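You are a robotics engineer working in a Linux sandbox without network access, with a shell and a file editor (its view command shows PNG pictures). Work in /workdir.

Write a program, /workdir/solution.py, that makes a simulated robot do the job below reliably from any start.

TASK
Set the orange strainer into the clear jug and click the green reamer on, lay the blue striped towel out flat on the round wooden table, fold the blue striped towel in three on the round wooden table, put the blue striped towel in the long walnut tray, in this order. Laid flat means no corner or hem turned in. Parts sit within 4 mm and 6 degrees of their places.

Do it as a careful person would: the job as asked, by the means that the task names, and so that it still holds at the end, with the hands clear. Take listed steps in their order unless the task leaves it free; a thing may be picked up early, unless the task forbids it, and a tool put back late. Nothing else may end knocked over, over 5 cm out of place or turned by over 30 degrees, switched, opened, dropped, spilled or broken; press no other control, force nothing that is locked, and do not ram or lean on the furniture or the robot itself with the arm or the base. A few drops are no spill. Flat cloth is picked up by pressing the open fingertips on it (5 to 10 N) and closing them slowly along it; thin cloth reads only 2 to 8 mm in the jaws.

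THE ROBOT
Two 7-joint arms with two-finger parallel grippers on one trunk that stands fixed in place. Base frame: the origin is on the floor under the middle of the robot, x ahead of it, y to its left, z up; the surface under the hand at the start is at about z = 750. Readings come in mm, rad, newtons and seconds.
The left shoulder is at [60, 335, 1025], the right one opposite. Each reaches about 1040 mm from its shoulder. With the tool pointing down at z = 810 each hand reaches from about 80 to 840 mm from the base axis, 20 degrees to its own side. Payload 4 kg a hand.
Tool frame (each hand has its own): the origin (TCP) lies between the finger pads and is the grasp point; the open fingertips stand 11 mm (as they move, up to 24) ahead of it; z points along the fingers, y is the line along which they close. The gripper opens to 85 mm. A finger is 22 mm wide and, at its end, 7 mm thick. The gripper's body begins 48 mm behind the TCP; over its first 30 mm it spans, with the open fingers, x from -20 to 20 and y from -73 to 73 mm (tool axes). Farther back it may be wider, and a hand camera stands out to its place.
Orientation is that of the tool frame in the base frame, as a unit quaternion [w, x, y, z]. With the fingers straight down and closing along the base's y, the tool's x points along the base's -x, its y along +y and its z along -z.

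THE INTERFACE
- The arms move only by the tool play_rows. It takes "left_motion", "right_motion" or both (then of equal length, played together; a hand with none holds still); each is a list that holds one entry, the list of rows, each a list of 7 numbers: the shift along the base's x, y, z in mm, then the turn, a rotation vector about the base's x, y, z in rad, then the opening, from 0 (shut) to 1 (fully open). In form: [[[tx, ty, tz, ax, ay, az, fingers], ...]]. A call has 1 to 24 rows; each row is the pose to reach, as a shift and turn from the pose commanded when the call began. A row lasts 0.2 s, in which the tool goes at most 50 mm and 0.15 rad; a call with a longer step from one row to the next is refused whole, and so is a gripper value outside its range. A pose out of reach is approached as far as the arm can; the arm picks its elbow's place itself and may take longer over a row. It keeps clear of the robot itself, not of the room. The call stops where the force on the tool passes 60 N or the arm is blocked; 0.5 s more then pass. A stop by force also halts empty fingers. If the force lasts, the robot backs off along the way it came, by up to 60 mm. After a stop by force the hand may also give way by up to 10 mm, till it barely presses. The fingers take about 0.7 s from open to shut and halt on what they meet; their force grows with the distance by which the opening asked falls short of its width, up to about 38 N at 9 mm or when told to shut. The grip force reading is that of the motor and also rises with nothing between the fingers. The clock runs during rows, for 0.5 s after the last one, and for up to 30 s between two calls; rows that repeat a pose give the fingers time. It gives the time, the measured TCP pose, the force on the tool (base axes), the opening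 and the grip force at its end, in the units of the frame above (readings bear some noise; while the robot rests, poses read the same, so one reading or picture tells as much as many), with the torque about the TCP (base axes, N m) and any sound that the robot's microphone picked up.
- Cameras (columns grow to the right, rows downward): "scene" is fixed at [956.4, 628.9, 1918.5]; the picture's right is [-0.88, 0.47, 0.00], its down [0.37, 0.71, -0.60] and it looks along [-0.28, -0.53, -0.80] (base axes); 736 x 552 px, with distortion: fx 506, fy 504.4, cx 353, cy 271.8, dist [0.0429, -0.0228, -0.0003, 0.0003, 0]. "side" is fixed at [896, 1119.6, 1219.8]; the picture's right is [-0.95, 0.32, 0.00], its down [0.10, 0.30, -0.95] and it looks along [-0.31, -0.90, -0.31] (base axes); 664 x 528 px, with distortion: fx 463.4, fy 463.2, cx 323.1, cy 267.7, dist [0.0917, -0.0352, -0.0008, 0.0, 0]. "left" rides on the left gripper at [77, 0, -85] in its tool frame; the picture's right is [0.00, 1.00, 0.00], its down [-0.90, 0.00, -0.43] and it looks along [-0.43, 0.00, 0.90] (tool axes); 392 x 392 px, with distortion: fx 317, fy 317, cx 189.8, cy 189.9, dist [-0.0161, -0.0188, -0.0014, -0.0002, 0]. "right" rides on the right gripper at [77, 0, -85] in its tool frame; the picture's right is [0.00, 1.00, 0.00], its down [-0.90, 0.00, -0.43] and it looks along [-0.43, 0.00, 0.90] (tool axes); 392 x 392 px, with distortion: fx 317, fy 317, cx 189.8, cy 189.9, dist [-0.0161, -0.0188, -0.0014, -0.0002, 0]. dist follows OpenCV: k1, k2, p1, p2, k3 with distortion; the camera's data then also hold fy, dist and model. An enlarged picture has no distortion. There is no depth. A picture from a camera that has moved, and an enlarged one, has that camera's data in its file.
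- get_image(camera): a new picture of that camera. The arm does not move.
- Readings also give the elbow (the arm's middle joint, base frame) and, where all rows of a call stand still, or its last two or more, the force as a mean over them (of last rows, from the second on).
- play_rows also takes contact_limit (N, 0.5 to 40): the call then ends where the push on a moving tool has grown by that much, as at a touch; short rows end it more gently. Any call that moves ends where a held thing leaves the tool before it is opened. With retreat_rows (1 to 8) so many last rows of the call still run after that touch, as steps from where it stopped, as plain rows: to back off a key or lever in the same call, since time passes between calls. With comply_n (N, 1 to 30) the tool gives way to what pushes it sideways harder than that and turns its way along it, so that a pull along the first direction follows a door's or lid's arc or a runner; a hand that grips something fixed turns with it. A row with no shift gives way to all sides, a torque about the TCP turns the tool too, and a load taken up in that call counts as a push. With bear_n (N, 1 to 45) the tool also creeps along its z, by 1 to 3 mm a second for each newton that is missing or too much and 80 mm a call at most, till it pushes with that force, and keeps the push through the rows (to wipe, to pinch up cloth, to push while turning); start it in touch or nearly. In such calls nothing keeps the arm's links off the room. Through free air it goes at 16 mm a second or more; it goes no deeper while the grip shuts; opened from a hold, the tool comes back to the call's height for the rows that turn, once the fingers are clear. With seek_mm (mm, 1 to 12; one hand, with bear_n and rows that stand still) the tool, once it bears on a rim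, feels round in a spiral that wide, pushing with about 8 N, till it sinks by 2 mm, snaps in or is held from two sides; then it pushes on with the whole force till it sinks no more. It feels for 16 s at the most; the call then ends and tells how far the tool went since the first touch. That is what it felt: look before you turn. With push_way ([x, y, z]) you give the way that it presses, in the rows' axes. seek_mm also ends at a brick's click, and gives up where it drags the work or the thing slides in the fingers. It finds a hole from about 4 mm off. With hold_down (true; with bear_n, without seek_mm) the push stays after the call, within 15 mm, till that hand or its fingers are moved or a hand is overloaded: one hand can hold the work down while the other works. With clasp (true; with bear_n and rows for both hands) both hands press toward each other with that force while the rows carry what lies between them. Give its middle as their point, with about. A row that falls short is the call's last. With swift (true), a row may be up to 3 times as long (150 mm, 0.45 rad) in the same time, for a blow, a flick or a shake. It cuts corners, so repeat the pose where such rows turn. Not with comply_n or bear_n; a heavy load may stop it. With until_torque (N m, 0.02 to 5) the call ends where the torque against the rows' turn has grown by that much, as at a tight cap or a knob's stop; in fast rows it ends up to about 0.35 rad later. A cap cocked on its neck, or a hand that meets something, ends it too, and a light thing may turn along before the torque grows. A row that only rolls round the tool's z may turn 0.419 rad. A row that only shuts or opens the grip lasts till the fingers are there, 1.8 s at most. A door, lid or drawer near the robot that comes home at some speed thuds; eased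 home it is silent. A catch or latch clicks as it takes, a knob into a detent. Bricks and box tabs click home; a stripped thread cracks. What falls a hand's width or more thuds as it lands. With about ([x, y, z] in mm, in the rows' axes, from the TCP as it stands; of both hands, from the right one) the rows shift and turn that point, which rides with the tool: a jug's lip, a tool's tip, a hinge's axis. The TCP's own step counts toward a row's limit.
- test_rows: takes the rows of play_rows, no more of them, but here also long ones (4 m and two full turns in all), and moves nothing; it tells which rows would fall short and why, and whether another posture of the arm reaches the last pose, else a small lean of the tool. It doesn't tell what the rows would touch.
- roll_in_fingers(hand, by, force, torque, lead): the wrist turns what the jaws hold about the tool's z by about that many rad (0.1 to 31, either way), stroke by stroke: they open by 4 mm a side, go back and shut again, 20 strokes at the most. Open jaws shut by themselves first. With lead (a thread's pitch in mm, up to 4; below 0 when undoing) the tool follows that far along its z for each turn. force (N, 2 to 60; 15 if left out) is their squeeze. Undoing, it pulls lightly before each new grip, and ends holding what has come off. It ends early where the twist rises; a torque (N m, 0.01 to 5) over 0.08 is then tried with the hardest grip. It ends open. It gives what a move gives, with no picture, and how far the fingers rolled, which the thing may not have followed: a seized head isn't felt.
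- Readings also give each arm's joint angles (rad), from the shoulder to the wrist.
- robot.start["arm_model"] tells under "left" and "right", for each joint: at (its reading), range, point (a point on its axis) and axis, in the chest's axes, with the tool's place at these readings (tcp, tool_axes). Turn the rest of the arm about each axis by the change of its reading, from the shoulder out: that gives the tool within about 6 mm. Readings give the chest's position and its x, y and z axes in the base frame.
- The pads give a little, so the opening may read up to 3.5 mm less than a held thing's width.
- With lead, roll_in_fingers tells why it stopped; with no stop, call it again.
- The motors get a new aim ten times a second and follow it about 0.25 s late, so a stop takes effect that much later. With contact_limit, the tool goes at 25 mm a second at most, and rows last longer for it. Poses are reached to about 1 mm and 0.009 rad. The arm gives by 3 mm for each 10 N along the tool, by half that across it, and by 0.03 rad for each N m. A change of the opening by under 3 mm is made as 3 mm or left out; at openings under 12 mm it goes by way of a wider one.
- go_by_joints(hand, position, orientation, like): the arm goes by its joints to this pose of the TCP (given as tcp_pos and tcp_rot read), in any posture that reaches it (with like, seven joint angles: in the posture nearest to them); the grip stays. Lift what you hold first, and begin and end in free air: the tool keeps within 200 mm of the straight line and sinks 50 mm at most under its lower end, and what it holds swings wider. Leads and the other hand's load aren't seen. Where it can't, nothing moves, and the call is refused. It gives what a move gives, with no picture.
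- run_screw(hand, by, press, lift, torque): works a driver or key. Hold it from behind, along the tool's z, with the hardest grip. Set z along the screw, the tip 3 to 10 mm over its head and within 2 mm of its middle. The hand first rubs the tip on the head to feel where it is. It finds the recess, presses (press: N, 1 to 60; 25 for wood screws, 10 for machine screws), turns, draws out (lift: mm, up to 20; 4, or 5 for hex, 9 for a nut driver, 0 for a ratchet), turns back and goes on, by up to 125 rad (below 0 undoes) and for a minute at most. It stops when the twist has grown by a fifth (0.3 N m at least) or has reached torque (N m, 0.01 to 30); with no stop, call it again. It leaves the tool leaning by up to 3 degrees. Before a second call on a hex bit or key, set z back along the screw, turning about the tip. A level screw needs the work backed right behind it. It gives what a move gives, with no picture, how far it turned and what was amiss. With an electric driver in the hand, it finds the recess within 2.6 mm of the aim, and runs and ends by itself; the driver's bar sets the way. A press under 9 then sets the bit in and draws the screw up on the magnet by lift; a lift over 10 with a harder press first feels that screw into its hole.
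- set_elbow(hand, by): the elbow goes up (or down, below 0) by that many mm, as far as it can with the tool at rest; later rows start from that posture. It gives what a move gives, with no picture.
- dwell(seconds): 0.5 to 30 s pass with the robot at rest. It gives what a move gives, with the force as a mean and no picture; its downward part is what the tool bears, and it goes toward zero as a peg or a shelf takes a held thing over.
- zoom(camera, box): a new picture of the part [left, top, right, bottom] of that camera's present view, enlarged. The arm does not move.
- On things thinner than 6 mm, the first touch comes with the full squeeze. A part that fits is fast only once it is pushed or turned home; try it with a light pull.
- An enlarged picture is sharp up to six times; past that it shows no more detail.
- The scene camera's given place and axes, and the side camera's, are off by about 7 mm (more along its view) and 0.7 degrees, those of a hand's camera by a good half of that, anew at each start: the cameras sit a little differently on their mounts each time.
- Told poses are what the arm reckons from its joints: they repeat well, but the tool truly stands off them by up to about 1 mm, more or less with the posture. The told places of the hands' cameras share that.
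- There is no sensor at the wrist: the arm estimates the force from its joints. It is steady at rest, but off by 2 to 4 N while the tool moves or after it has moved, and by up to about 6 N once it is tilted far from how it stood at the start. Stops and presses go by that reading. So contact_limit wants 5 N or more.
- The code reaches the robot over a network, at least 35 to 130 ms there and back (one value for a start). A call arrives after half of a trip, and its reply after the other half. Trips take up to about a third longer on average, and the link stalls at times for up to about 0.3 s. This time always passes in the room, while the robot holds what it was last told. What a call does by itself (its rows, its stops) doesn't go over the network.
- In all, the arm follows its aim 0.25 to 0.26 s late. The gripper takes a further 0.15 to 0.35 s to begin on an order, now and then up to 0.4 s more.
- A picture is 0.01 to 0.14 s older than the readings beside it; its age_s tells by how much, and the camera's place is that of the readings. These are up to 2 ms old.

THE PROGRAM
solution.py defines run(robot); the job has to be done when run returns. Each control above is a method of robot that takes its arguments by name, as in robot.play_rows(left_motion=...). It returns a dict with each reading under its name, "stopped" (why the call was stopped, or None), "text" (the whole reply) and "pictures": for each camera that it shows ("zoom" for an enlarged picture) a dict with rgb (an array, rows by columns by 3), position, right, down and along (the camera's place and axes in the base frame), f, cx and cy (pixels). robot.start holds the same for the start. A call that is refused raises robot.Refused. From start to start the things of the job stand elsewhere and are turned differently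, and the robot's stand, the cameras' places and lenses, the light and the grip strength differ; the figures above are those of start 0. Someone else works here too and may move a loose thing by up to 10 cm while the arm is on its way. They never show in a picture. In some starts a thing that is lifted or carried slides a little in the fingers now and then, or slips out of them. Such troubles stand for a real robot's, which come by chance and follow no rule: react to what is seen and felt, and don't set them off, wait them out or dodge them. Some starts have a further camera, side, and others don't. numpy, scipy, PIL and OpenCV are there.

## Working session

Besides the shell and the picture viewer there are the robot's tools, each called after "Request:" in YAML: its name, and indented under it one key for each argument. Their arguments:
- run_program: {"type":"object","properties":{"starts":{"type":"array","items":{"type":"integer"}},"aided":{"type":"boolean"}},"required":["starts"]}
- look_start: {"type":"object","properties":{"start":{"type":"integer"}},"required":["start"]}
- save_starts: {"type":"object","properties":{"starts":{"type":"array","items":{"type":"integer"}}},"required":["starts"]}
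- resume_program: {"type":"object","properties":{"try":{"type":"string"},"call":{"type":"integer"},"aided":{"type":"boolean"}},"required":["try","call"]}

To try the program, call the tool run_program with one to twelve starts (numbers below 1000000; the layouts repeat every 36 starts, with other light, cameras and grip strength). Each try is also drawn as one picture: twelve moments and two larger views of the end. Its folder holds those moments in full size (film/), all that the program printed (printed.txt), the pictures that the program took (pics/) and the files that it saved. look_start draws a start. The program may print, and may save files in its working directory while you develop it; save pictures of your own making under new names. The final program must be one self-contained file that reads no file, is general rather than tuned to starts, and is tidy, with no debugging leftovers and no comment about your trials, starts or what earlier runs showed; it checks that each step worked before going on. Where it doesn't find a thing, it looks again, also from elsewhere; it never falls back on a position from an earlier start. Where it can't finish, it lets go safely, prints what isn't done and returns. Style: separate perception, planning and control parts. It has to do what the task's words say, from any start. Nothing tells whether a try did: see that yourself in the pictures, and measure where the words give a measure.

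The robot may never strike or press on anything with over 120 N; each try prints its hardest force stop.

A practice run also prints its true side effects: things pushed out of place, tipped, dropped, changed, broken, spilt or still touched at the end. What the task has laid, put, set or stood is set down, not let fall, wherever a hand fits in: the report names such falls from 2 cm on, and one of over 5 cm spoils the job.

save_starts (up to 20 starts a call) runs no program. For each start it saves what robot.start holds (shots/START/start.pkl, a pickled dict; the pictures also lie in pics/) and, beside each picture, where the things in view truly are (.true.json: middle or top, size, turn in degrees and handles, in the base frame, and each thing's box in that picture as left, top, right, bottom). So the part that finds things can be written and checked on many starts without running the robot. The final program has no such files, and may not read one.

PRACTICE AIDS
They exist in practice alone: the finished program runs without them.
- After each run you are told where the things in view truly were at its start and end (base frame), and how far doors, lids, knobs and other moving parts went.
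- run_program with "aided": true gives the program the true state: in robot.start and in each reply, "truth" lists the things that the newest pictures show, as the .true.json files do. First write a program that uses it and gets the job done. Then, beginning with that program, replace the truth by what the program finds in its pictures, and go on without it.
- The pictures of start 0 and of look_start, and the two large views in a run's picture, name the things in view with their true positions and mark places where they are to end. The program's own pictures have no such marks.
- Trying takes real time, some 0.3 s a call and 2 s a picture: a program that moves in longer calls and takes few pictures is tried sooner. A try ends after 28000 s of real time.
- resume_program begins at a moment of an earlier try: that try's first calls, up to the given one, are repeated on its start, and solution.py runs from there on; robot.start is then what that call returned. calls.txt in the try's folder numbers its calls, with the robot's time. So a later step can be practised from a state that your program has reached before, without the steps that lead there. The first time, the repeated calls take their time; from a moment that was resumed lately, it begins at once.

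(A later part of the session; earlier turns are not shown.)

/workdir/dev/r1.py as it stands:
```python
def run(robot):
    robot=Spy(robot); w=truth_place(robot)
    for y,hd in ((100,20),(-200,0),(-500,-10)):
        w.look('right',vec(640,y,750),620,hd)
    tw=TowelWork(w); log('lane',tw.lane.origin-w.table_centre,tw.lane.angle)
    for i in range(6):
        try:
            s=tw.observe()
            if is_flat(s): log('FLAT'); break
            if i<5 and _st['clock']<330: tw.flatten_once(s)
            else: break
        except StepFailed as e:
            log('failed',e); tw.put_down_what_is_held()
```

```bash
cd /workdir && ls && ls src dev tools && wc -l src/*.py dev/hooks.py dev/r1.py solution.py && cat src/00_head.py src/20_camera.py
```

```text
__pycache__
dev
pics
runs
shots
solution.py
src
start0
tools
view
dev:
e1.py
e2.py
e3.py
e4.py
e5.py
e6.py
e7.py
e8.py
hooks.py
lib0.py
r1.py

src:
00_head.py
20_camera.py
22_towel.py
30_planning.py
40_control.py
50_base.py
54_towel.py

tools:
build.sh
dbg.py
last.sh
mont.py
summ.py
t1.py
  102 src/00_head.py
  109 src/20_camera.py
  139 src/22_towel.py
  216 src/30_planning.py
  103 src/40_control.py
   42 src/50_base.py
  210 src/54_towel.py
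   60 dev/hooks.py
   13 dev/r1.py
  994 solution.py
 1988 total
"""Assemble the citrus press, then flatten the striped towel, fold it in three and put it in the tray.

The file has four parts: perception (pictures to places and shapes), planning (places to hand
poses and paths), control (paths to robot calls) and the task steps, which join them.
Lengths are in mm and angles in degrees, in the robot's base frame.
"""
from dataclasses import dataclass, replace

import cv2
import numpy as np
from scipy.ndimage import gaussian_filter1d, map_coordinates
from scipy.optimize import least_squares
from scipy.signal import fftconvolve
from scipy.spatial.transform import Rotation

HANDS = ("left", "right")
UP = np.array([0.0, 0.0, 1.0])

# Sizes of the things.
TABLE_Z, TABLE_RADIUS = 750.0, 480.0
TOWEL_LENGTH, TOWEL_WIDTH = 450.0, 300.0
TRAY_SIZE, TRAY_HEIGHT, TRAY_FLOOR = (370.0, 220.0), 25.0, 5.0
PRESS_TRAY_SIZE, PRESS_TRAY_HEIGHT, PRESS_TRAY_FLOOR = (180.0, 180.0), 12.0, 4.0
JUG_RADIUS, JUG_HEIGHT = 29.0, 60.0
STRAINER_RADIUS, STRAINER_HEIGHT, STRAINER_SINK = 31.5, 26.0, 10.0
REAMER_RADIUS, REAMER_HEIGHT, REAMER_SINK = 17.0, 44.0, 14.0

# Sizes of a hand, in its tool frame.
FULL_OPENING = 85.0
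FINGERTIP = 24.0
WRIST = 309.6
CAMERA_PLACE = np.array([77.0, 0.0, -85.0])
CAMERA_AXIS = np.array([-0.43, 0.0, 0.903])


class StepFailed(Exception):
    """A step did not go as planned; it may be tried anew after a fresh look."""


class Slipped(StepFailed):
    """What a hand held has left it."""


def vec(*values):
    return np.array(values, float)


def norm(v):
    return np.linalg.norm(v, axis=-1)


def unit(v):
    return np.asarray(v, float) / max(norm(v), 1e-9)


def direction(angle):
    return np.stack([np.cos(np.radians(angle)), np.sin(np.radians(angle))], axis=-1)


def angle_of(v):
    return np.degrees(np.arctan2(v[..., 1], v[..., 0]))


def left_of(v):
    return np.stack([-v[..., 1], v[..., 0]], axis=-1)


def wrap(angle, period=360.0):
    return (angle + period / 2) % period - period / 2


def at_height(place, z):
    return vec(place[0], place[1], z)


@dataclass
class Block:
    """An upright prism with rounded corners: a tray or, fully rounded, a cylinder."""
    centre: np.ndarray
    size: tuple
    angle: float
    top: float
    rounding: float = 15.0

    @staticmethod
    def cylinder(centre, radius, top):
        return Block(np.asarray(centre[:2], float), (2 * radius, 2 * radius), 0.0, top, radius)

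    def local(self, points):
        axis, offset = direction(self.angle), points[..., :2] - self.centre
        return np.stack([offset @ axis, offset @ left_of(axis)], axis=-1)

    def gap_in_plan(self, points):
        """Distance of points from the footprint, below zero inside it."""
        excess = np.abs(self.local(points)) - (np.array(self.size) / 2 - self.rounding)
        return norm(np.maximum(excess, 0)) + np.minimum(excess.max(axis=-1), 0) - self.rounding

    def gap(self, points):
        aside, above = self.gap_in_plan(points), points[..., 2] - self.top
        return np.hypot(np.maximum(aside, 0), np.maximum(above, 0)) + np.minimum(np.maximum(aside, above), 0)


# ======================================================================================
# Perception
# ======================================================================================

@dataclass
class View:
    """A picture of a hand camera with that camera's place and lens."""
    rgb: np.ndarray
    position: np.ndarray
    axes: np.ndarray
    focal: np.ndarray
    middle: np.ndarray
    distortion: np.ndarray
    opening: float

    @staticmethod
    def from_picture(picture, opening):
        axes = np.array([picture["right"], picture["down"], picture["along"]], float)
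        return View(np.asarray(picture["rgb"]), np.array(picture["position"], float), axes,
                    vec(picture["f"], picture.get("fy", picture["f"])), vec(picture["cx"], picture["cy"]),
                    np.array(picture.get("dist", np.zeros(5)), float), opening)

    def remounted(self, error):
        """The same view with the camera shifted (mm) and turned (degrees) in its own axes."""
        turn = Rotation.from_rotvec(np.radians(error[3:])).as_matrix()
        return replace(self, position=self.position + error[:3] @ self.axes, axes=turn.T @ self.axes)

    def to_pixels(self, local):
        depth = np.maximum(local[..., 2], 1.0)
        x, y = np.clip(local[..., 0] / depth, -1.2, 1.2), np.clip(local[..., 1] / depth, -1.2, 1.2)
        k1, k2, p1, p2, k3 = self.distortion
        r2 = x * x + y * y
        gain = 1 + r2 * (k1 + r2 * (k2 + r2 * k3))
        bent = np.stack([x * gain + 2 * p1 * x * y + p2 * (r2 + 2 * x * x),
                         y * gain + p1 * (r2 + 2 * y * y) + 2 * p2 * x * y], axis=-1)
        return bent * self.focal + self.middle

    def project(self, points):
        return self.to_pixels((points - self.position) @ self.axes.T)

    def free_pixels(self):
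        """Mask of the pixels that the hand's own fingers leave free."""
        free = np.full(self.rgb.shape[:2], 255, np.uint8)
        right = vec(0, 1, 0)
        axes = np.array([right, np.cross(CAMERA_AXIS, right), CAMERA_AXIS])
        half, tip = self.opening / 2, fingertip_reach(self.opening)
        sections = ((tip + 3, 14, -3, 10), (tip - 38, 14, -3, 16), (-48, 22, -3, 34))
        for side in (-1, 1):
            points = np.array([(x, side * (half + y), z) for z, width, inner, outer in sections
                               for x in (-width, width) for y in (inner, outer)])
            pixels = self.to_pixels((points - CAMERA_PLACE) @ axes.T)
            cv2.fillConvexPoly(free, cv2.convexHull(pixels.astype(np.int32)), 0)
        return free


def fingertip_reach(opening):
    """How far the fingertips stand ahead of the TCP at an opening."""
    return np.interp(opening, [0, 20, 40, 60, 75, 85], [24.3, 23.8, 22.0, 18.6, 14.7, 11.0])


@dataclass
class Grid:
    """A square raster on a level plane; its rows run along x and its columns along y."""
    centre: np.ndarray
    half: float
    cell: float
    z: float

    def place(self, index):
        return np.asarray(index, float) * self.cell + self.centre[:2] - self.half

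    def index(self, place):
        return (np.asarray(place)[..., :2] - self.centre[:2] + self.half) / self.cell

    def places(self):
        count = int(2 * self.half / self.cell) + 1
        return self.place(np.moveaxis(np.indices((count, count)), 0, -1))

    def sample(self, raster, places):
        return map_coordinates(raster, np.moveaxis(self.index(places), -1, 0), order=1, mode="nearest")

    def draw(self, view):
        """The view as seen from straight above, and the mask of the cells that it shows."""
        places = self.places()
        pixels = view.project(np.dstack([places, np.full(places.shape[:2], self.z)])).astype(np.float32)
        image = cv2.remap(view.rgb, pixels, None, cv2.INTER_CUBIC, borderMode=cv2.BORDER_REPLICATE)
        shown = cv2.remap(view.free_pixels(), pixels, None, cv2.INTER_LINEAR) == 255
        return image.astype(np.float32), shown


def blur(raster, sigma):
    return cv2.GaussianBlur(raster.astype(np.float32), (0, 0), sigma)


def distance_to(mask):
    return cv2.distanceTransform((~mask).astype(np.uint8), cv2.DIST_L2, 5)


def largest_patch(mask):
    count, labels, stats, _ = cv2.connectedComponentsWithStats(mask.astype(np.uint8))
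    return labels == 1 + np.argmax(stats[1:, cv2.CC_STAT_AREA]) if count > 1 else mask


def gradient(channel):
    """Complex gradient of a raster: the real part along x, the imaginary part along y."""
    along_x, along_y = np.gradient(channel, axis=(0, 1))
    return along_x + 1j * along_y
```

```bash
cd /workdir && cat src/22_towel.py src/30_planning.py
```

```text
# ---------------------------------------------------------------- the towel

def blueness(image):
    red, blue = blur(image[..., 0], 0.8), blur(image[..., 2], 0.8)
    return (blue - red) / (blue + red + 20)


def towel_mask(image, shown, cell):
    """Cells with towel in one top view: its blue stripes, and what is not wood right beside them."""
    tone = blueness(image)
    blue = (tone > 0.17) & (image[..., 2] > 60) & shown
    blue = cv2.morphologyEx(blue.astype(np.uint8), cv2.MORPH_OPEN, np.ones((3, 3), np.uint8)) > 0
    away = distance_to(blue) * cell
    between = distance_to(away > 12) * cell > 12
    stripes, around = between & (away > 3), shown & (away > 20) & (away < 60)
    if stripes.sum() * cell ** 2 < 200 or not around.any():
        return np.zeros_like(blue)
    white, wood = np.median(tone[stripes]), np.percentile(tone[around], 35)
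    bright = image.mean(axis=2) > 0.5 * np.median(image[stripes])
    pale = (tone > (white + wood) / 2) & bright & (away < 14)
    return blue | between | pale


@dataclass
class Corner:
    """A convex corner of the towel's outline."""
    place: np.ndarray
    inward: np.ndarray
    spread: float
    hemmed: bool
    index: int


@dataclass
class Hem:
    """A stretch of the outline that runs across the stripes; seen from inside, `left` is its left end."""
    left: np.ndarray
    right: np.ndarray
    inward_left: np.ndarray
    inward_right: np.ndarray
    length: float


class TowelShape:
    """The towel as it lies, from the outline that all given views agree on."""

    def __init__(self, views, centre, z):
        self.grid = Grid(np.asarray(centre, float), 450.0, 1.0, z)
        drawn = [self.grid.draw(view) for view in views]
        shown = np.any([seen for _, seen in drawn], axis=0)
        agreed = np.all([towel_mask(image, seen, 1.0) | ~seen for image, seen in drawn], axis=0)
        mask = largest_patch(blur(agreed & shown, 1.5) > 0.5)
        if mask.sum() < 4000:
            raise StepFailed("the towel is not in view")
        contour = max(cv2.findContours(mask.astype(np.uint8), cv2.RETR_EXTERNAL, cv2.CHAIN_APPROX_NONE)[0], key=len)
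        self.mask = cv2.drawContours(np.zeros(mask.shape, np.uint8), [contour], 0, 1, -1) > 0
        self.area = float(self.mask.sum())
        self.centre = self.grid.place(np.argwhere(self.mask).mean(axis=0))
        self.outline = even_outline(self.grid.place(contour[:, 0, ::-1]))
        self.cut = self.grid.sample(distance_to(~shown), self.outline) < 4
        inner = distance_to(~self.mask) > 5
        field = sum(gradient(blueness(image)) ** 2 * (seen & inner) for image, seen in drawn)
        self.stripes = blur(field.real, 9) + 1j * blur(field.imag, 9)
        self.corners = self._find_corners()

    def stripe_angle(self, places):
        return np.degrees(np.angle(self.grid.sample(self.stripes, np.atleast_2d(places)))) / 2 + 90

    def _stretch(self, index, first, last):
        return self.outline[(index + np.arange(min(first, last), max(first, last) + 1)) % len(self.outline)]

    def _find_corners(self):
        before = self.outline - np.roll(self.outline, 18, axis=0)
        turning = wrap(angle_of(np.roll(before, -18, axis=0)) - angle_of(before))
        peaks = (turning > 40) & np.all([turning >= np.roll(turning, k) for k in range(-14, 15)], axis=0)
        return [self._describe_corner(index) for index in np.flatnonzero(peaks) if not self.cut[index]]

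    def _describe_corner(self, index):
        place = self.outline[index]
        sides = [fit_line(self._stretch(index, 8 * sign, 45 * sign), place) for sign in (1, -1)]
        (p, u, rough_u), (q, v, rough_v) = sides
        spread = float((angle_of(v) - angle_of(u)) % 360)
        if 50 < spread < 130:
            crossing = p + u * np.linalg.solve(np.column_stack([u, -v]), q - p)[0]
            place = crossing if norm(crossing - place) < 8 else place
        inward = direction(angle_of(u) + spread / 2)
        skew = abs(wrap(self.stripe_angle(place + 30 * inward)[0] - angle_of(u), 90))
        hemmed = abs(spread - 90) < 15 and skew < 15 and max(rough_u, rough_v) < 1.5
        return Corner(place, inward, spread, hemmed, int(index))

    def hems(self):
        """The stretches from corner to corner that run across the stripes all the way."""
        found = []
        for first, second in zip(self.corners, self.corners[1:] + self.corners[:1]):
            length = (second.index - first.index) % len(self.outline)
            if length < 120:
                continue
            points = self._stretch(first.index, 12, length - 12)
            tangents = (points[24:] - points[:-24]) / 24
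            crossing = self.stripe_angle(points[12:-12] + 14 * left_of(tangents)) - angle_of(tangents)
            if np.mean(np.abs(wrap(crossing, 180)) > 65) > 0.85:
                found.append(Hem(first.place, second.place, unit(left_of(tangents[0])),
                                 unit(left_of(tangents[-1])), float(length)))
        return found

    def rectangle(self):
        """The smallest rectangle round the towel; its first side is the one along the stripes."""
        centre, size, angle = cv2.minAreaRect(self.outline.astype(np.float32))
        stripes = np.degrees(np.angle(self.stripes[self.mask].sum())) / 2 + 90
        if abs(wrap(angle - stripes, 180)) > 45:
            size, angle = size[::-1], angle + 90
        return Block(np.array(centre), size, wrap(angle, 180), self.grid.z, 0.0)

    def farthest_from(self, place):
        """The outline's farthest point from a place, as a corner."""
        index = int(np.argmax(norm(self.outline - place[:2])))
        if self.cut[index]:
            raise StepFailed("the end of the towel is not in view")
        return self._describe_corner(index)


def even_outline(points):
    """A closed outline, smoothed, anticlockwise and with a point at every mm."""
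    points = gaussian_filter1d(points, 1.5, axis=0, mode="wrap")
    if np.sum(left_of(points) * np.roll(points, -1, axis=0)) < 0:
        points = points[::-1]
    points = np.vstack([points, points[:1]])
    run = np.concatenate([[0], np.cumsum(norm(np.diff(points, axis=0)))])
    return np.stack([np.interp(np.arange(0, run[-1]), run, column) for column in points.T], axis=-1)


def fit_line(points, origin):
    """Middle, direction away from the origin, and roughness of a row of points."""
    middle = points.mean(axis=0)
    along = np.linalg.svd(points - middle, full_matrices=False)[2][0]
    along = along if along @ (middle - origin) > 0 else -along
    return middle, along, float(np.std((points - middle) @ left_of(along)))


# ======================================================================================
# Planning
# ======================================================================================
# A pose is [x, y, z, yaw, lean x, lean y, opening]: the place of the shut fingertips, the heading
# of the camera's side of the upright hand, and the way and angle by which the fingers lean.

PLACE, HEIGHT, YAW, LEAN, OPENING = slice(0, 3), 2, 3, slice(4, 6), 6
UPPER_ARM, FOREARM = 421.0, 314.4
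LONGEST_REACH, SHORTEST_REACH, MOST_WRIST_BEND, MOST_WRIST_ROLL = 722.0, 280.0, 108.0, 135.0
OUT_OF_BOUNDS = 1000.0
LEANS = np.array([(x, y) for x in range(-40, 85, 5) for y in range(-80, 85, 5) if np.hypot(x, y) <= 80], float)


def make_pose(place, yaw, lean=(0.0, 0.0), opening=FULL_OPENING):
    return np.array([*place, yaw, *lean, opening], float)


def altered(pose, shift=(0.0, 0.0, 0.0), **fields):
    """A copy of a pose, shifted and with the named fields (place, height, yaw, opening) set."""
    pose = pose.copy()
    for name, value in fields.items():
        pose[dict(place=PLACE, height=HEIGHT, yaw=YAW, opening=OPENING)[name]] = value
    pose[:len(shift)] += shift
    return pose


def tool_axes(poses):
    """Rotation matrices of poses; their columns are the tool's x, y and z."""
    yaw, zero = poses[..., YAW], np.zeros(poses.shape[:-1])
    lean = Rotation.from_rotvec(np.radians(np.stack([poses[..., 5], -poses[..., 4], zero], axis=-1)))
    turn = Rotation.from_rotvec(np.radians(np.stack([zero, zero, yaw], axis=-1)))
    return (lean * turn).as_matrix() * vec(1, -1, -1)


def tool_centre(poses):
    return poses[..., PLACE] - FINGERTIP * tool_axes(poses)[..., 2]


def pose_from_reading(position, quaternion, opening, near_yaw):
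    axes = Rotation.from_quat(np.roll(quaternion, -1)).as_matrix()
    lean = unit(axes[:2, 2]) * np.degrees(np.arccos(np.clip(-axes[2, 2], -1, 1)))
    pose = make_pose(position + FINGERTIP * axes[:, 2], 0.0, lean, opening)
    side = tool_axes(pose).T @ axes[:, 0]
    return altered(pose, yaw=near_yaw + wrap(-angle_of(side) - near_yaw))


def lowest_fingertip(pose):
    """Height of the lowest point of the fingertips."""
    x, y, z = tool_axes(pose)[2]
    opening = pose[OPENING]
    return pose[HEIGHT] + (fingertip_reach(opening) - FINGERTIP) * z - 11 * abs(x) - (opening / 2 + 5) * abs(y)


def fingertips_at(pose, z):
    """The pose raised or lowered so that its lowest fingertip is at a height."""
    return altered(pose, (0, 0, z - lowest_fingertip(pose)))


def hand_spheres(opening):
    """Spheres (x, y, z, radius, in the tool frame) that fill the hand and wrist, fingertips first."""
    half, tip = opening / 2, fingertip_reach(opening)
    fingers = [(x, side * (half + y), z, radius)
               for y, z, width, radius in ((4, tip - 6, 6, 6), (5, tip - 19, 5, 7), (7, tip - 34, 4, 10),
                                           (15, tip - 50, 5, 14))
               for x in (-width, width) for side in (-1, 1)]
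    palm = [(0, y * (36 + 0.2 * opening), z, 21) for y in (-1, -0.5, 0, 0.5, 1) for z in (-58, -80)]
    wrist = [(0, 0, -115, 41)] + [(0, 0, z, 47) for z in range(-150, -320, -32)]
    camera = [(80, y, -95, 24) for y in (-12, 12)] + [(50, 0, -115, 22)]
    return np.array(fingers + palm + wrist + camera, float)


def penalty(margin, wanted):
    return (np.maximum(wanted - margin, 0) / wanted) ** 2 * 4 + OUT_OF_BOUNDS * (margin < 0)


class Planner:
    """Chooses hand poses and paths that the arms can reach and that keep clear of the things."""

    def __init__(self, shoulders):
        self.shoulders = shoulders
        self.table_z = TABLE_Z
        self.obstacles = {}

    def bearing(self, hand, place):
        return float(angle_of(place[:2] - self.shoulders[hand][:2]))

    def reach_margin(self, hand, poses):
        fingers = tool_axes(poses)[..., 2]
        wrist = poses[:, PLACE] - (FINGERTIP + WRIST) * fingers - self.shoulders[hand]
        span = norm(wrist)[:, None]
        outward = wrist / span
        upward = UP - outward * outward[:, 2:]
        upward /= np.maximum(norm(upward), 1e-6)[:, None]
        run = (span ** 2 + UPPER_ARM ** 2 - FOREARM ** 2) / (2 * span)
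        elbow = outward * run + upward * np.sqrt(np.maximum(UPPER_ARM ** 2 - run ** 2, 0))
        bend = np.degrees(np.arccos(np.clip(np.sum((wrist - elbow) * fingers, axis=1) / FOREARM, -1, 1)))
        roll = np.abs(poses[:, YAW] - angle_of(wrist))
        return np.min([LONGEST_REACH - span[:, 0], span[:, 0] - SHORTEST_REACH, 4 * (MOST_WRIST_BEND - bend),
                       4 * (MOST_WRIST_ROLL - roll), wrist[:, 0] - 60, norm(wrist[:, :2]) - 120], axis=0)

    def clearance(self, poses):
        spheres = hand_spheres(poses[0, OPENING])
        centres = tool_centre(poses)[:, None] + np.einsum("nij,mj->nmi", tool_axes(poses), spheres[:, :3])
        gaps = [centres[:, 12:, 2] - self.table_z - spheres[12:, 3]]
        gaps += [block.gap(centres) - spheres[:, 3] for block in self.obstacles.values()]
        return np.min([gap.min(axis=1) for gap in gaps], axis=0)

    def costs(self, hand, poses):
        """Cost of poses of one opening: small if they are upright, well in reach and well clear."""
        return ((norm(poses[:, LEAN]) / 45) ** 2 + penalty(self.reach_margin(hand, poses), 15)
                + penalty(self.clearance(poses), 20))

    def best(self, hand, poses, extra=0.0):
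        poses = np.array(poses)
        costs = self.costs(hand, poses) + extra
        if costs.min() >= OUT_OF_BOUNDS:
            raise StepFailed(f"the {hand} hand finds no way to {np.round(poses[0, PLACE])}")
        return poses[np.argmin(costs)]

    def level_poses(self, hand, place, opening, most_tilt):
        """Poses at a place with both fingertips at one height: every heading, tilted forward or back."""
        bearing = self.bearing(hand, place)
        return np.array([make_pose(place, yaw, direction(yaw) * tilt, opening)
                         for yaw in bearing + np.arange(-130, 131, 5)
                         for tilt in np.arange(-30, most_tilt + 1, 2)])

    def pinch(self, hand, place, opening, heading_cost):
        """The pose with the open fingertips on the table at a place."""
        poses = self.level_poses(hand, at_height(place, self.table_z), opening, 58)
        poses[:, PLACE] += (FINGERTIP - fingertip_reach(opening)) * tool_axes(poses)[..., 2]
        poses[:, HEIGHT] += 11 * np.sin(np.radians(norm(poses[:, LEAN])))
        return self.best(hand, poses, heading_cost(poses[:, YAW]))

    def look(self, hand, target, distance, heading, slant):
        """A pose whose camera looks at a target, as near as may be at a slant from the vertical."""
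        camera_tilt = np.degrees(np.arcsin(-CAMERA_AXIS[0]))
        turns, slants = (grid.ravel() for grid in np.meshgrid(np.arange(-60, 61, 10), np.arange(-20, 46, 2)))
        poses = np.array([make_pose(target, heading + turn, direction(heading + turn) * (camera_tilt + tilt))
                          for turn, tilt in zip(turns, slants)])
        poses[:, PLACE] -= tool_axes(poses) @ (distance * CAMERA_AXIS + CAMERA_PLACE - FINGERTIP * UP)
        return self.best(hand, poses, (turns / 12) ** 2 + ((slants - slant) / 4) ** 2)

    def lean_along(self, hand, path, keep_end):
        """The path with its leans chosen anew; the first pose keeps its own, and so may the last."""
        change = np.sum((LEANS[:, None] - LEANS[None]) ** 2, axis=-1) / 60
        total, origins = np.sum((LEANS - path[0, LEAN]) ** 2, axis=-1) * 10, []
        for pose in path[1:]:
            poses = np.tile(pose, (len(LEANS), 1))
            poses[:, LEAN] = LEANS
            ways = total[None] + change
            origins.append(ways.argmin(axis=1))
            total = ways.min(axis=1) + self.costs(hand, poses)
        if keep_end:
            total = total + np.sum((LEANS - path[-1, LEAN]) ** 2, axis=-1) * 10
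        chosen = [int(total.argmin())]
        for origin in origins[::-1]:
            chosen.append(origin[chosen[-1]])
        leaned = path.copy()
        leaned[1:, LEAN] = gaussian_filter1d(LEANS[chosen[::-1]], 0.7, axis=0, mode="nearest")[1:]
        if keep_end:
            leaned[-1] = path[-1]
        return leaned

    def paths(self, starts, waypoints, step, keep_end):
        """Paths of equal length for the hands, straight from waypoint to waypoint."""
        straight = subdivide({hand: np.array([starts[hand], *way]) for hand, way in waypoints.items()}, step, 6.0)
        return {hand: self.lean_along(hand, path, keep_end) for hand, path in straight.items()}


def subdivide(paths, step, turn):
    """Paths of equal length, with poses put between so that no step is over `step` mm and `turn` degrees."""
    counts = 1
    for path in paths.values():
        change = np.diff(path, axis=0)
        angle = np.hypot(np.abs(change[:, YAW]) + 0.3 * norm(change[:, LEAN]), norm(change[:, LEAN]))
        counts = np.maximum(counts, np.ceil(np.maximum(norm(change[:, PLACE]) / step, angle / turn) - 1e-6))
    marks = np.concatenate([[0], np.cumsum(counts)])
    return {hand: np.stack([np.interp(np.arange(marks[-1] + 1), marks, column) for column in path.T], axis=-1)
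            for hand, path in paths.items()}


def near_axis(angle, tolerance):
    """Cost of headings by how far they are from an axis, either way along it."""
    return lambda yaw: (wrap(yaw - angle, 180) / tolerance) ** 2


@dataclass
class Lane:
    """The free strip of table for the flat towel, from the middle of its near hem outward."""
    origin: np.ndarray
    angle: float
    z: float

    def at(self, along, left=0.0, height=0.0):
        axis = direction(self.angle)
        return at_height(self.origin + along * axis + left * left_of(axis), self.z + height)


def choose_lane(table_centre, table_z, obstacles):
    """The lane that is nearest to the robot and clear of the table's edge and of all things."""
    along, left = np.meshgrid(np.linspace(0, TOWEL_LENGTH, 16), np.linspace(-0.5, 0.5, 11) * TOWEL_WIDTH)
    best, best_cost = None, np.inf
    for angle in np.arange(-20, 21, 2):
        axis = direction(angle)
        towel = along.reshape(-1, 1) * axis + left.reshape(-1, 1) * left_of(axis)
        origins = table_centre + np.mgrid[-470:-330:5, -200:201:5].reshape(2, -1).T
        places = origins[:, None] + towel
        edge = TABLE_RADIUS - norm(places - table_centre).max(axis=1)
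        cost = origins[:, 0] / 20 + (angle / 8) ** 2 + penalty(edge, 20)
        for block in obstacles:
            cost += penalty(block.gap_in_plan(places).min(axis=1), 40)
        if cost.min() < best_cost:
            best, best_cost = Lane(origins[cost.argmin()], float(angle), table_z), cost.min()
    return best
```

```bash
cd /workdir && cat src/40_control.py src/50_base.py src/54_towel.py
```

```text
# ======================================================================================
# Control
# ======================================================================================

FAST, CARRY, SLOW = 45.0, 32.0, 12.0  # mm in a row
ROW_TURN, ROWS_IN_CALL = 8.0, 24
GIVE = 0.33  # mm by which an arm yields to a newton
CLOTH_READING = 0.5


class Arms:
    """Moves the hands, keeps their commanded poses and reads their senses."""

    def __init__(self, robot):
        self.robot, self.reading = robot, robot.start
        self.mount_error = {hand: np.zeros(6) for hand in HANDS}
        self.shoulders, self.pose = {}, {}
        chest, chest_axes = np.array(robot.start["chest position"]), np.array(robot.start["chest axes"])
        for hand in HANDS:
            model = robot.start["arm_model"][hand]
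            self.shoulders[hand] = chest + np.array(model["point"][1]) @ chest_axes
            bearing = angle_of(np.array(self.reading[hand + "_tcp_pos"]) - self.shoulders[hand])
            roll = np.degrees(model["at"][6]) * np.sign(model["axis"][6][2])
            self.pose[hand] = self.measured(hand, min(self.width(hand), FULL_OPENING), bearing + roll)

    def measured(self, hand, opening, near_yaw):
        return pose_from_reading(np.array(self.reading[hand + "_tcp_pos"]), self.reading[hand + "_tcp_rot"],
                                 opening, near_yaw)

    def width(self, hand):
        return self.reading[hand + "_gripper_width"]

    def force(self, hand):
        return np.array(self.reading[hand + "_contact_force"])

    def view(self, hand):
        picture = self.robot.get_image(camera=hand)["pictures"][hand]
        return View.from_picture(picture, self.width(hand)).remounted(self.mount_error[hand])

    def _rows(self, hand, poses):
        start = self.pose[hand]
        turns = Rotation.from_matrix(tool_axes(poses) @ tool_axes(start).T).as_rotvec()
        fingers = np.clip(poses[:, OPENING:] / FULL_OPENING, 0, 1)
        return [np.hstack([tool_centre(poses) - tool_centre(start), turns, fingers]).tolist()]

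    def _call(self, paths, options):
        """Plays up to one call's rows; tells whether they ended at a touch."""
        motions = {hand + "_motion": self._rows(hand, poses) for hand, poses in paths.items()}
        self.reading = self.robot.play_rows(**motions, **options)
        stopped, astray = self.reading["stopped"], False
        for hand, poses in paths.items():
            goal = poses[-1]
            actual = self.measured(hand, goal[OPENING], goal[YAW])
            miss = max(norm(actual[PLACE] - goal[PLACE]), norm(actual[YAW:OPENING] - goal[YAW:OPENING]))
            loaded = norm(self.force(hand)) > 2 * miss
            self.pose[hand] = actual if stopped or (miss > 2.5 and not loaded) else goal.copy()
            astray = astray or (miss > 8 and not loaded)
        if stopped and "left the tool" in stopped:
            raise Slipped("what was held has slipped")
        if stopped and "contact_limit" in options:
            return True
        if stopped or astray:
            raise StepFailed(stopped or "an arm fell short of its path")
        return False

    def follow(self, paths, step=FAST, rest=0, **options):
        """Follows paths that begin at the present poses; tells whether a touch ended them."""
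        paths = {hand: np.vstack([path[1:]] + [path[-1:]] * rest)
                 for hand, path in subdivide(paths, step, ROW_TURN).items()}
        count = len(next(iter(paths.values())))
        for rows in np.array_split(np.arange(count), -(-count // ROWS_IN_CALL)):
            if self._call({hand: path[rows] for hand, path in paths.items()}, options):
                return True
        return False

    def move(self, goals, step=FAST, **options):
        """Goes straight to a pose, or through a list of poses, with each of the given hands."""
        return self.follow({hand: np.vstack([self.pose[hand], goal]) for hand, goal in goals.items()},
                           step, **options)

    def shift(self, hands, shift, step=FAST, **options):
        return self.move({hand: altered(self.pose[hand], shift) for hand in hands}, step, **options)

    def set_opening(self, hands, opening):
        self.move({hand: altered(self.pose[hand], opening=opening) for hand in hands})

    def press_down(self, goals, newtons):
        """Lowers the hands to goals on a surface and trims their heights till each presses that hard."""
        free = {hand: self.force(hand)[2] for hand in goals}
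        self.move({hand: altered(goal, (0, 0, -GIVE * newtons)) for hand, goal in goals.items()},
                  step=4, contact_limit=newtons + 4)
        for _ in range(3):
            missing = {hand: newtons - (self.force(hand)[2] - free[hand]) for hand in goals}
            trims = {hand: altered(self.pose[hand], (0, 0, -GIVE * lack))
                     for hand, lack in missing.items() if not -5 < lack < 2.5}
            if not trims:
                return
            self.move(trims)

    def holds_cloth(self, hand):
        return self.pose[hand][OPENING] == 0 and self.width(hand) > CLOTH_READING


# ======================================================================================
# The task
# ======================================================================================

TRAVEL_HEIGHT = 170.0
SIDE = {"left": 1, "right": -1}


class Workplace:
    """The robot with what it knows of the table and the things on it."""

    def __init__(self, robot):
        self.arms = Arms(robot)
        self.planner = Planner(self.arms.shoulders)
        self.table_centre = None

    def carry(self, waypoints, step=CARRY, keep_end=False):
        """Takes the hands through waypoints, leaning them as reach and clearance demand."""
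        self.arms.follow(self.planner.paths(self.arms.pose, waypoints, step, keep_end), step)

    def travel(self, goals):
        """Takes the hands up, over all things and down to their goals."""
        safe, waypoints = self.planner.table_z + TRAVEL_HEIGHT, {}
        for hand, goal in goals.items():
            start = self.arms.pose[hand]
            waypoints[hand] = [altered(start, height=max(start[HEIGHT], safe)),
                               altered(goal, height=max(goal[HEIGHT], safe)), goal]
        self.carry(waypoints, FAST, keep_end=True)

    def rest_pose(self, hand):
        shoulder = self.arms.shoulders[hand]
        return make_pose(shoulder + vec(330, 90 * SIDE[hand], -20), 0.0)

    def look(self, hand, target, distance, heading, slant=0.0, park_other=True):
        goals = {hand: self.planner.look(hand, target, distance, heading, slant)}
        other = HANDS[1 - HANDS.index(hand)]
        if park_other and norm(self.arms.pose[other] - self.rest_pose(other)) > 10:
            goals[other] = self.rest_pose(other)
        self.travel(goals)
        return self.arms.view(hand)


PINCH_OPENING, PINCH_FORCE, PINCH_INSET = 46.0, 7.0, 20.0
TIP_INSET = 30.0
RELEASE_OPENING = 62.0
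DIAGONAL = float(np.hypot(TOWEL_LENGTH, TOWEL_WIDTH))
GRIPPED_LENGTH = PINCH_INSET + PINCH_OPENING / 2  # cloth between a hem and the fingertips that hold it


class TowelWork:
    """Flattens, folds and stows the towel."""

    def __init__(self, place):
        self.place, self.arms, self.planner = place, place.arms, place.planner
        self.lane = choose_lane(place.table_centre, self.planner.table_z, self.planner.obstacles.values())
        self.let_go_at = None

    # ---------------------------------------------------------------- looking

    def observe(self, target=None):
        """The towel's shape from two slants, so that no glare hides a hem."""
        target = self.lane.at(200) if target is None else target
        back = at_height(direction(self.lane.angle), 0)
        for distance in (560, 640, 640):
            views = [self.place.look("right", target - back * shift, distance, self.lane.angle, slant)
                     for shift, slant in ((0, 0), (60, 16))]
            shape = TowelShape(views, target, self.lane.z + 2)
            if not shape.cut.any():
                break
            target = at_height((shape.centre + shape.outline[shape.cut].mean(axis=0)) / 2, self.lane.z)
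        return shape

    def observe_near(self, hand, target, heading):
        """The part of the towel round a target, seen by one hand while the other holds on."""
        views = [self.place.look(hand, target, 300, heading, slant, park_other=False) for slant in (8, 26)]
        return TowelShape(views, target, self.lane.z + 2)

    # ---------------------------------------------------------------- gripping and letting go

    def pinch(self, grips):
        """Presses the open fingertips on the cloth, shuts them and lifts the cloth a little."""
        self.place.travel({hand: altered(grip, (0, 0, 28)) for hand, grip in grips.items()})
        self.arms.press_down(grips, PINCH_FORCE)
        self.arms.set_opening(grips, 0)
        self.arms.shift(grips, (0, 0, 25), SLOW)
        if not all(self.arms.holds_cloth(hand) for hand in grips):
            raise StepFailed("a pinch missed the cloth")

    def let_go(self, hands, outward=(0.0, 0.0), surface=0.0):
        """Lowers what the hands hold to a surface, opens them and draws them off outward and up."""
        z = self.lane.z + surface + 6
        low = {hand: fingertips_at(self.arms.pose[hand], z) for hand in hands}
        self.arms.move(low, SLOW)
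        opened = {hand: altered(pose, opening=RELEASE_OPENING) for hand, pose in low.items()}
        raised = {hand: max(pose, fingertips_at(pose, z), key=lambda p: p[HEIGHT]) for hand, pose in opened.items()}
        self.arms.move(raised, rest=4)
        self.arms.move({hand: [altered(pose, (*outward, 6)), altered(pose, (*outward, 60))]
                        for hand, pose in raised.items()}, 20)

    def tip_grip(self, hand, corner, tip_ahead=0.0):
        """A pinch across a corner's tip; `tip_ahead` is the cost of having the camera over the cloth."""
        outward = angle_of(-corner.inward)
        across = near_axis(outward, 25)
        return self.planner.pinch(hand, corner.place + TIP_INSET * corner.inward, PINCH_OPENING,
                                  lambda yaw: across(yaw) + tip_ahead * (np.abs(wrap(yaw - outward)) > 90))

    def hem_grip(self, hand, corner, along_hem, inward):
        """A pinch at a corner that raises the short hem: across that hem, or else along the corner's diagonal."""
        liked = angle_of(left_of(unit(inward + 0.25 * along_hem)))
        return self.planner.pinch(hand, corner + PINCH_INSET * (along_hem + inward), PINCH_OPENING,
                                  near_axis(liked, 25))

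    def hem_grips(self, hem):
        """Pinches at the two ends of a hem, the left hand's at the end that lies more to the left."""
        along = unit(hem.right - hem.left)
        ends = [(hem.left, along, hem.inward_left), (hem.right, -along, hem.inward_right)]
        ends.sort(key=lambda end: -end[0] @ left_of(direction(self.lane.angle)))
        return {hand: self.hem_grip(hand, *end) for hand, end in zip(HANDS, ends)}

    def held_line(self):
        return (self.arms.pose["left"] - self.arms.pose["right"])[:2]

    def carry_between(self, stations, span, across):
        """Carries the cloth between both hands through stations (middle, in the base frame) with the line
        between the hands turned to `across` and the fingers' faces along that line."""
        start, line = (self.arms.pose["left"] + self.arms.pose["right"])[PLACE] / 2, self.held_line()
        turn = wrap(across - angle_of(line))
        yaws = {hand: across + 180 * np.round((self.arms.pose[hand][YAW] + turn - across) / 180) for hand in HANDS}
        yaws = {hand: self.within_roll(hand, yaw, stations[-1]) for hand, yaw in yaws.items()}
        middles = [start + (stations[0] - start) * share for share in (0.25, 0.5, 0.75)] + list(stations)
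        shares = [0.25, 0.5, 0.75] + [1.0] * len(stations)
        waypoints = {hand: [] for hand in HANDS}
        for middle, share in zip(middles, shares):
            half = direction(angle_of(line) + share * turn) * (norm(line) + share * (span - norm(line))) / 2
            for hand in HANDS:
                pose = self.arms.pose[hand]
                waypoints[hand].append(altered(pose, SIDE[hand] * half, place=middle,
                                               yaw=pose[YAW] + share * (yaws[hand] - pose[YAW])))
        self.place.carry(waypoints)

    def within_roll(self, hand, yaw, place):
        bearing = self.planner.bearing(hand, place + at_height(SIDE[hand] * vec(0, 130), 0))
        return float(np.clip(yaw, bearing - 115, bearing + 115))

    # ---------------------------------------------------------------- laying flat

    def draw_out(self, shape):
        """Hangs the towel from one corner in the right hand and lays it along the lane's diagonal."""
        def merit(corner):
            just_held = self.let_go_at is not None and norm(corner.place - self.let_go_at) < 120
            return norm(corner.place - shape.centre) + 60 * corner.hemmed - 300 * just_held

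        for corner in sorted(shape.corners, key=merit, reverse=True):
            try:
                grip = self.tip_grip("right", corner, tip_ahead=2.0)
                break
            except StepFailed:
                continue
        else:
            raise StepFailed("no corner of the towel is in reach")
        self.pinch({"right": grip})
        top, end = self.lane.at(25, 115, DIAGONAL + 25), self.lane.at(485, -125, 20)
        pose = self.arms.pose["right"]
        hanging = altered(pose, place=top, yaw=angle_of(end - top))
        self.place.carry({"right": [altered(pose, place=(pose[PLACE] + top) / 2), hanging]})
        self.shake("right")
        self.place.carry({"right": [altered(hanging, place=end)]})
        self.let_go_at = end[:2]
        return unit((top - end)[:2])

    def shake(self, hand):
        pose = self.arms.pose[hand]
        strokes = [altered(pose, (0, 0, rise)) for rise in (-60, -60, 10, 10, -60, -60, 10, 10, 0)]
        self.arms.move({hand: strokes}, step=100, swift=True, rest=3)

    def take_trailing_corner(self, trail):
        """Pinches the end that trails from the right hand with the left, if it is a diagonal away."""
        held = self.arms.pose["right"][PLACE]
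        target = at_height(held[:2] + trail * 440, self.lane.z)
        corner = self.observe_near("left", target, self.planner.bearing("left", target)).farthest_from(held)
        if norm(corner.place - held[:2]) < DIAGONAL - 85:
            return False
        self.pinch({"left": self.tip_grip("left", corner)})
        return True

    def lay_doubled(self):
        """Lays the towel down doubled along the held diagonal, so that both short hems lie open."""
        span = norm(self.held_line()) - 5
        self.carry_between([self.lane.at(320, -15, 310), self.lane.at(305, -15, 270), self.lane.at(45, -15, 25)],
                           span, self.lane.angle + 90)
        self.let_go(["right"])

    def take_ear(self):
        """Pinches, with the right hand, the corner that is a short hem away from the left hand's."""
        held = self.arms.pose["left"][PLACE]
        expected = held[:2] + direction(self.lane.angle - 30) * (TOWEL_WIDTH - 15)
        shape = self.observe_near("right", at_height(expected + (held[:2] - expected) * 0.2, self.lane.z),
                                  self.lane.angle)
        ears = [corner for corner in shape.corners if norm(corner.place - expected) < 70]
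        if not ears:
            raise StepFailed("the corner beside the held one is not to be seen")
        ear = max(ears, key=lambda corner: norm(corner.place - held[:2]))
        along_hem = direction(angle_of(ear.inward) - 45)
        self.pinch({"right": self.hem_grip("right", ear.place, along_hem, left_of(along_hem))})

    def lay_from_hem(self, span):
        """Hangs the towel from the held short hem and draws it over the table's edge along the lane."""
        hang, end = TOWEL_LENGTH, TOWEL_LENGTH - GRIPPED_LENGTH + 5
        stations = [(40, hang), (-65, hang), (-65, hang - 130), (60, 250), (260, 130), (end - 40, 35), (end, 30)]
        self.carry_between([self.lane.at(along, 0, height) for along, height in stations], span, self.lane.angle + 90)
        self.let_go(HANDS, direction(self.lane.angle) * 35)
        self.let_go_at = None

    def flatten_once(self, shape):
        hems = [hem for hem in shape.hems() if hem.length > TOWEL_WIDTH - 45]
        if hems:
            hem = min(hems, key=lambda hem: hem.left[0] + hem.right[0])
            self.pinch(self.hem_grips(hem))
            self.lay_from_hem(norm(self.held_line()))
        elif self.take_trailing_corner(self.draw_out(shape)):
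            self.lay_doubled()
            self.take_ear()
            self.lay_from_hem(norm(self.held_line()))
        else:
            self.let_go(["right"])

    # ---------------------------------------------------------------- recovering

    def put_down_what_is_held(self):
        for hand in HANDS:
            if not self.arms.holds_cloth(hand):
                pose = self.arms.pose[hand]
                self.arms.move({hand: altered(pose, opening=RELEASE_OPENING)})
                self.place.travel({hand: self.place.rest_pose(hand)})
        holding = [hand for hand in HANDS if self.arms.holds_cloth(hand)]
        if not holding:
            return
        if max(self.arms.pose[hand][HEIGHT] for hand in holding) > self.lane.z + 60:
            offsets = {hand: SIDE[hand] * (min(norm(self.held_line()), 240) / 2 if len(holding) == 2 else 0)
                       for hand in holding}
            self.place.carry({hand: [altered(self.arms.pose[hand], place=self.lane.at(along, left, height))
                                     for along, height in ((40, 520), (330, 30))] for hand, left in offsets.items()})
        self.let_go(holding)


def is_flat(shape):
    length, width = shape.rectangle().size
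    return (not shape.cut.any() and shape.area > 0.965 * TOWEL_LENGTH * TOWEL_WIDTH
            and shape.area > 0.95 * length * width
            and len(shape.corners) == 4 and all(corner.hemmed for corner in shape.corners))
```

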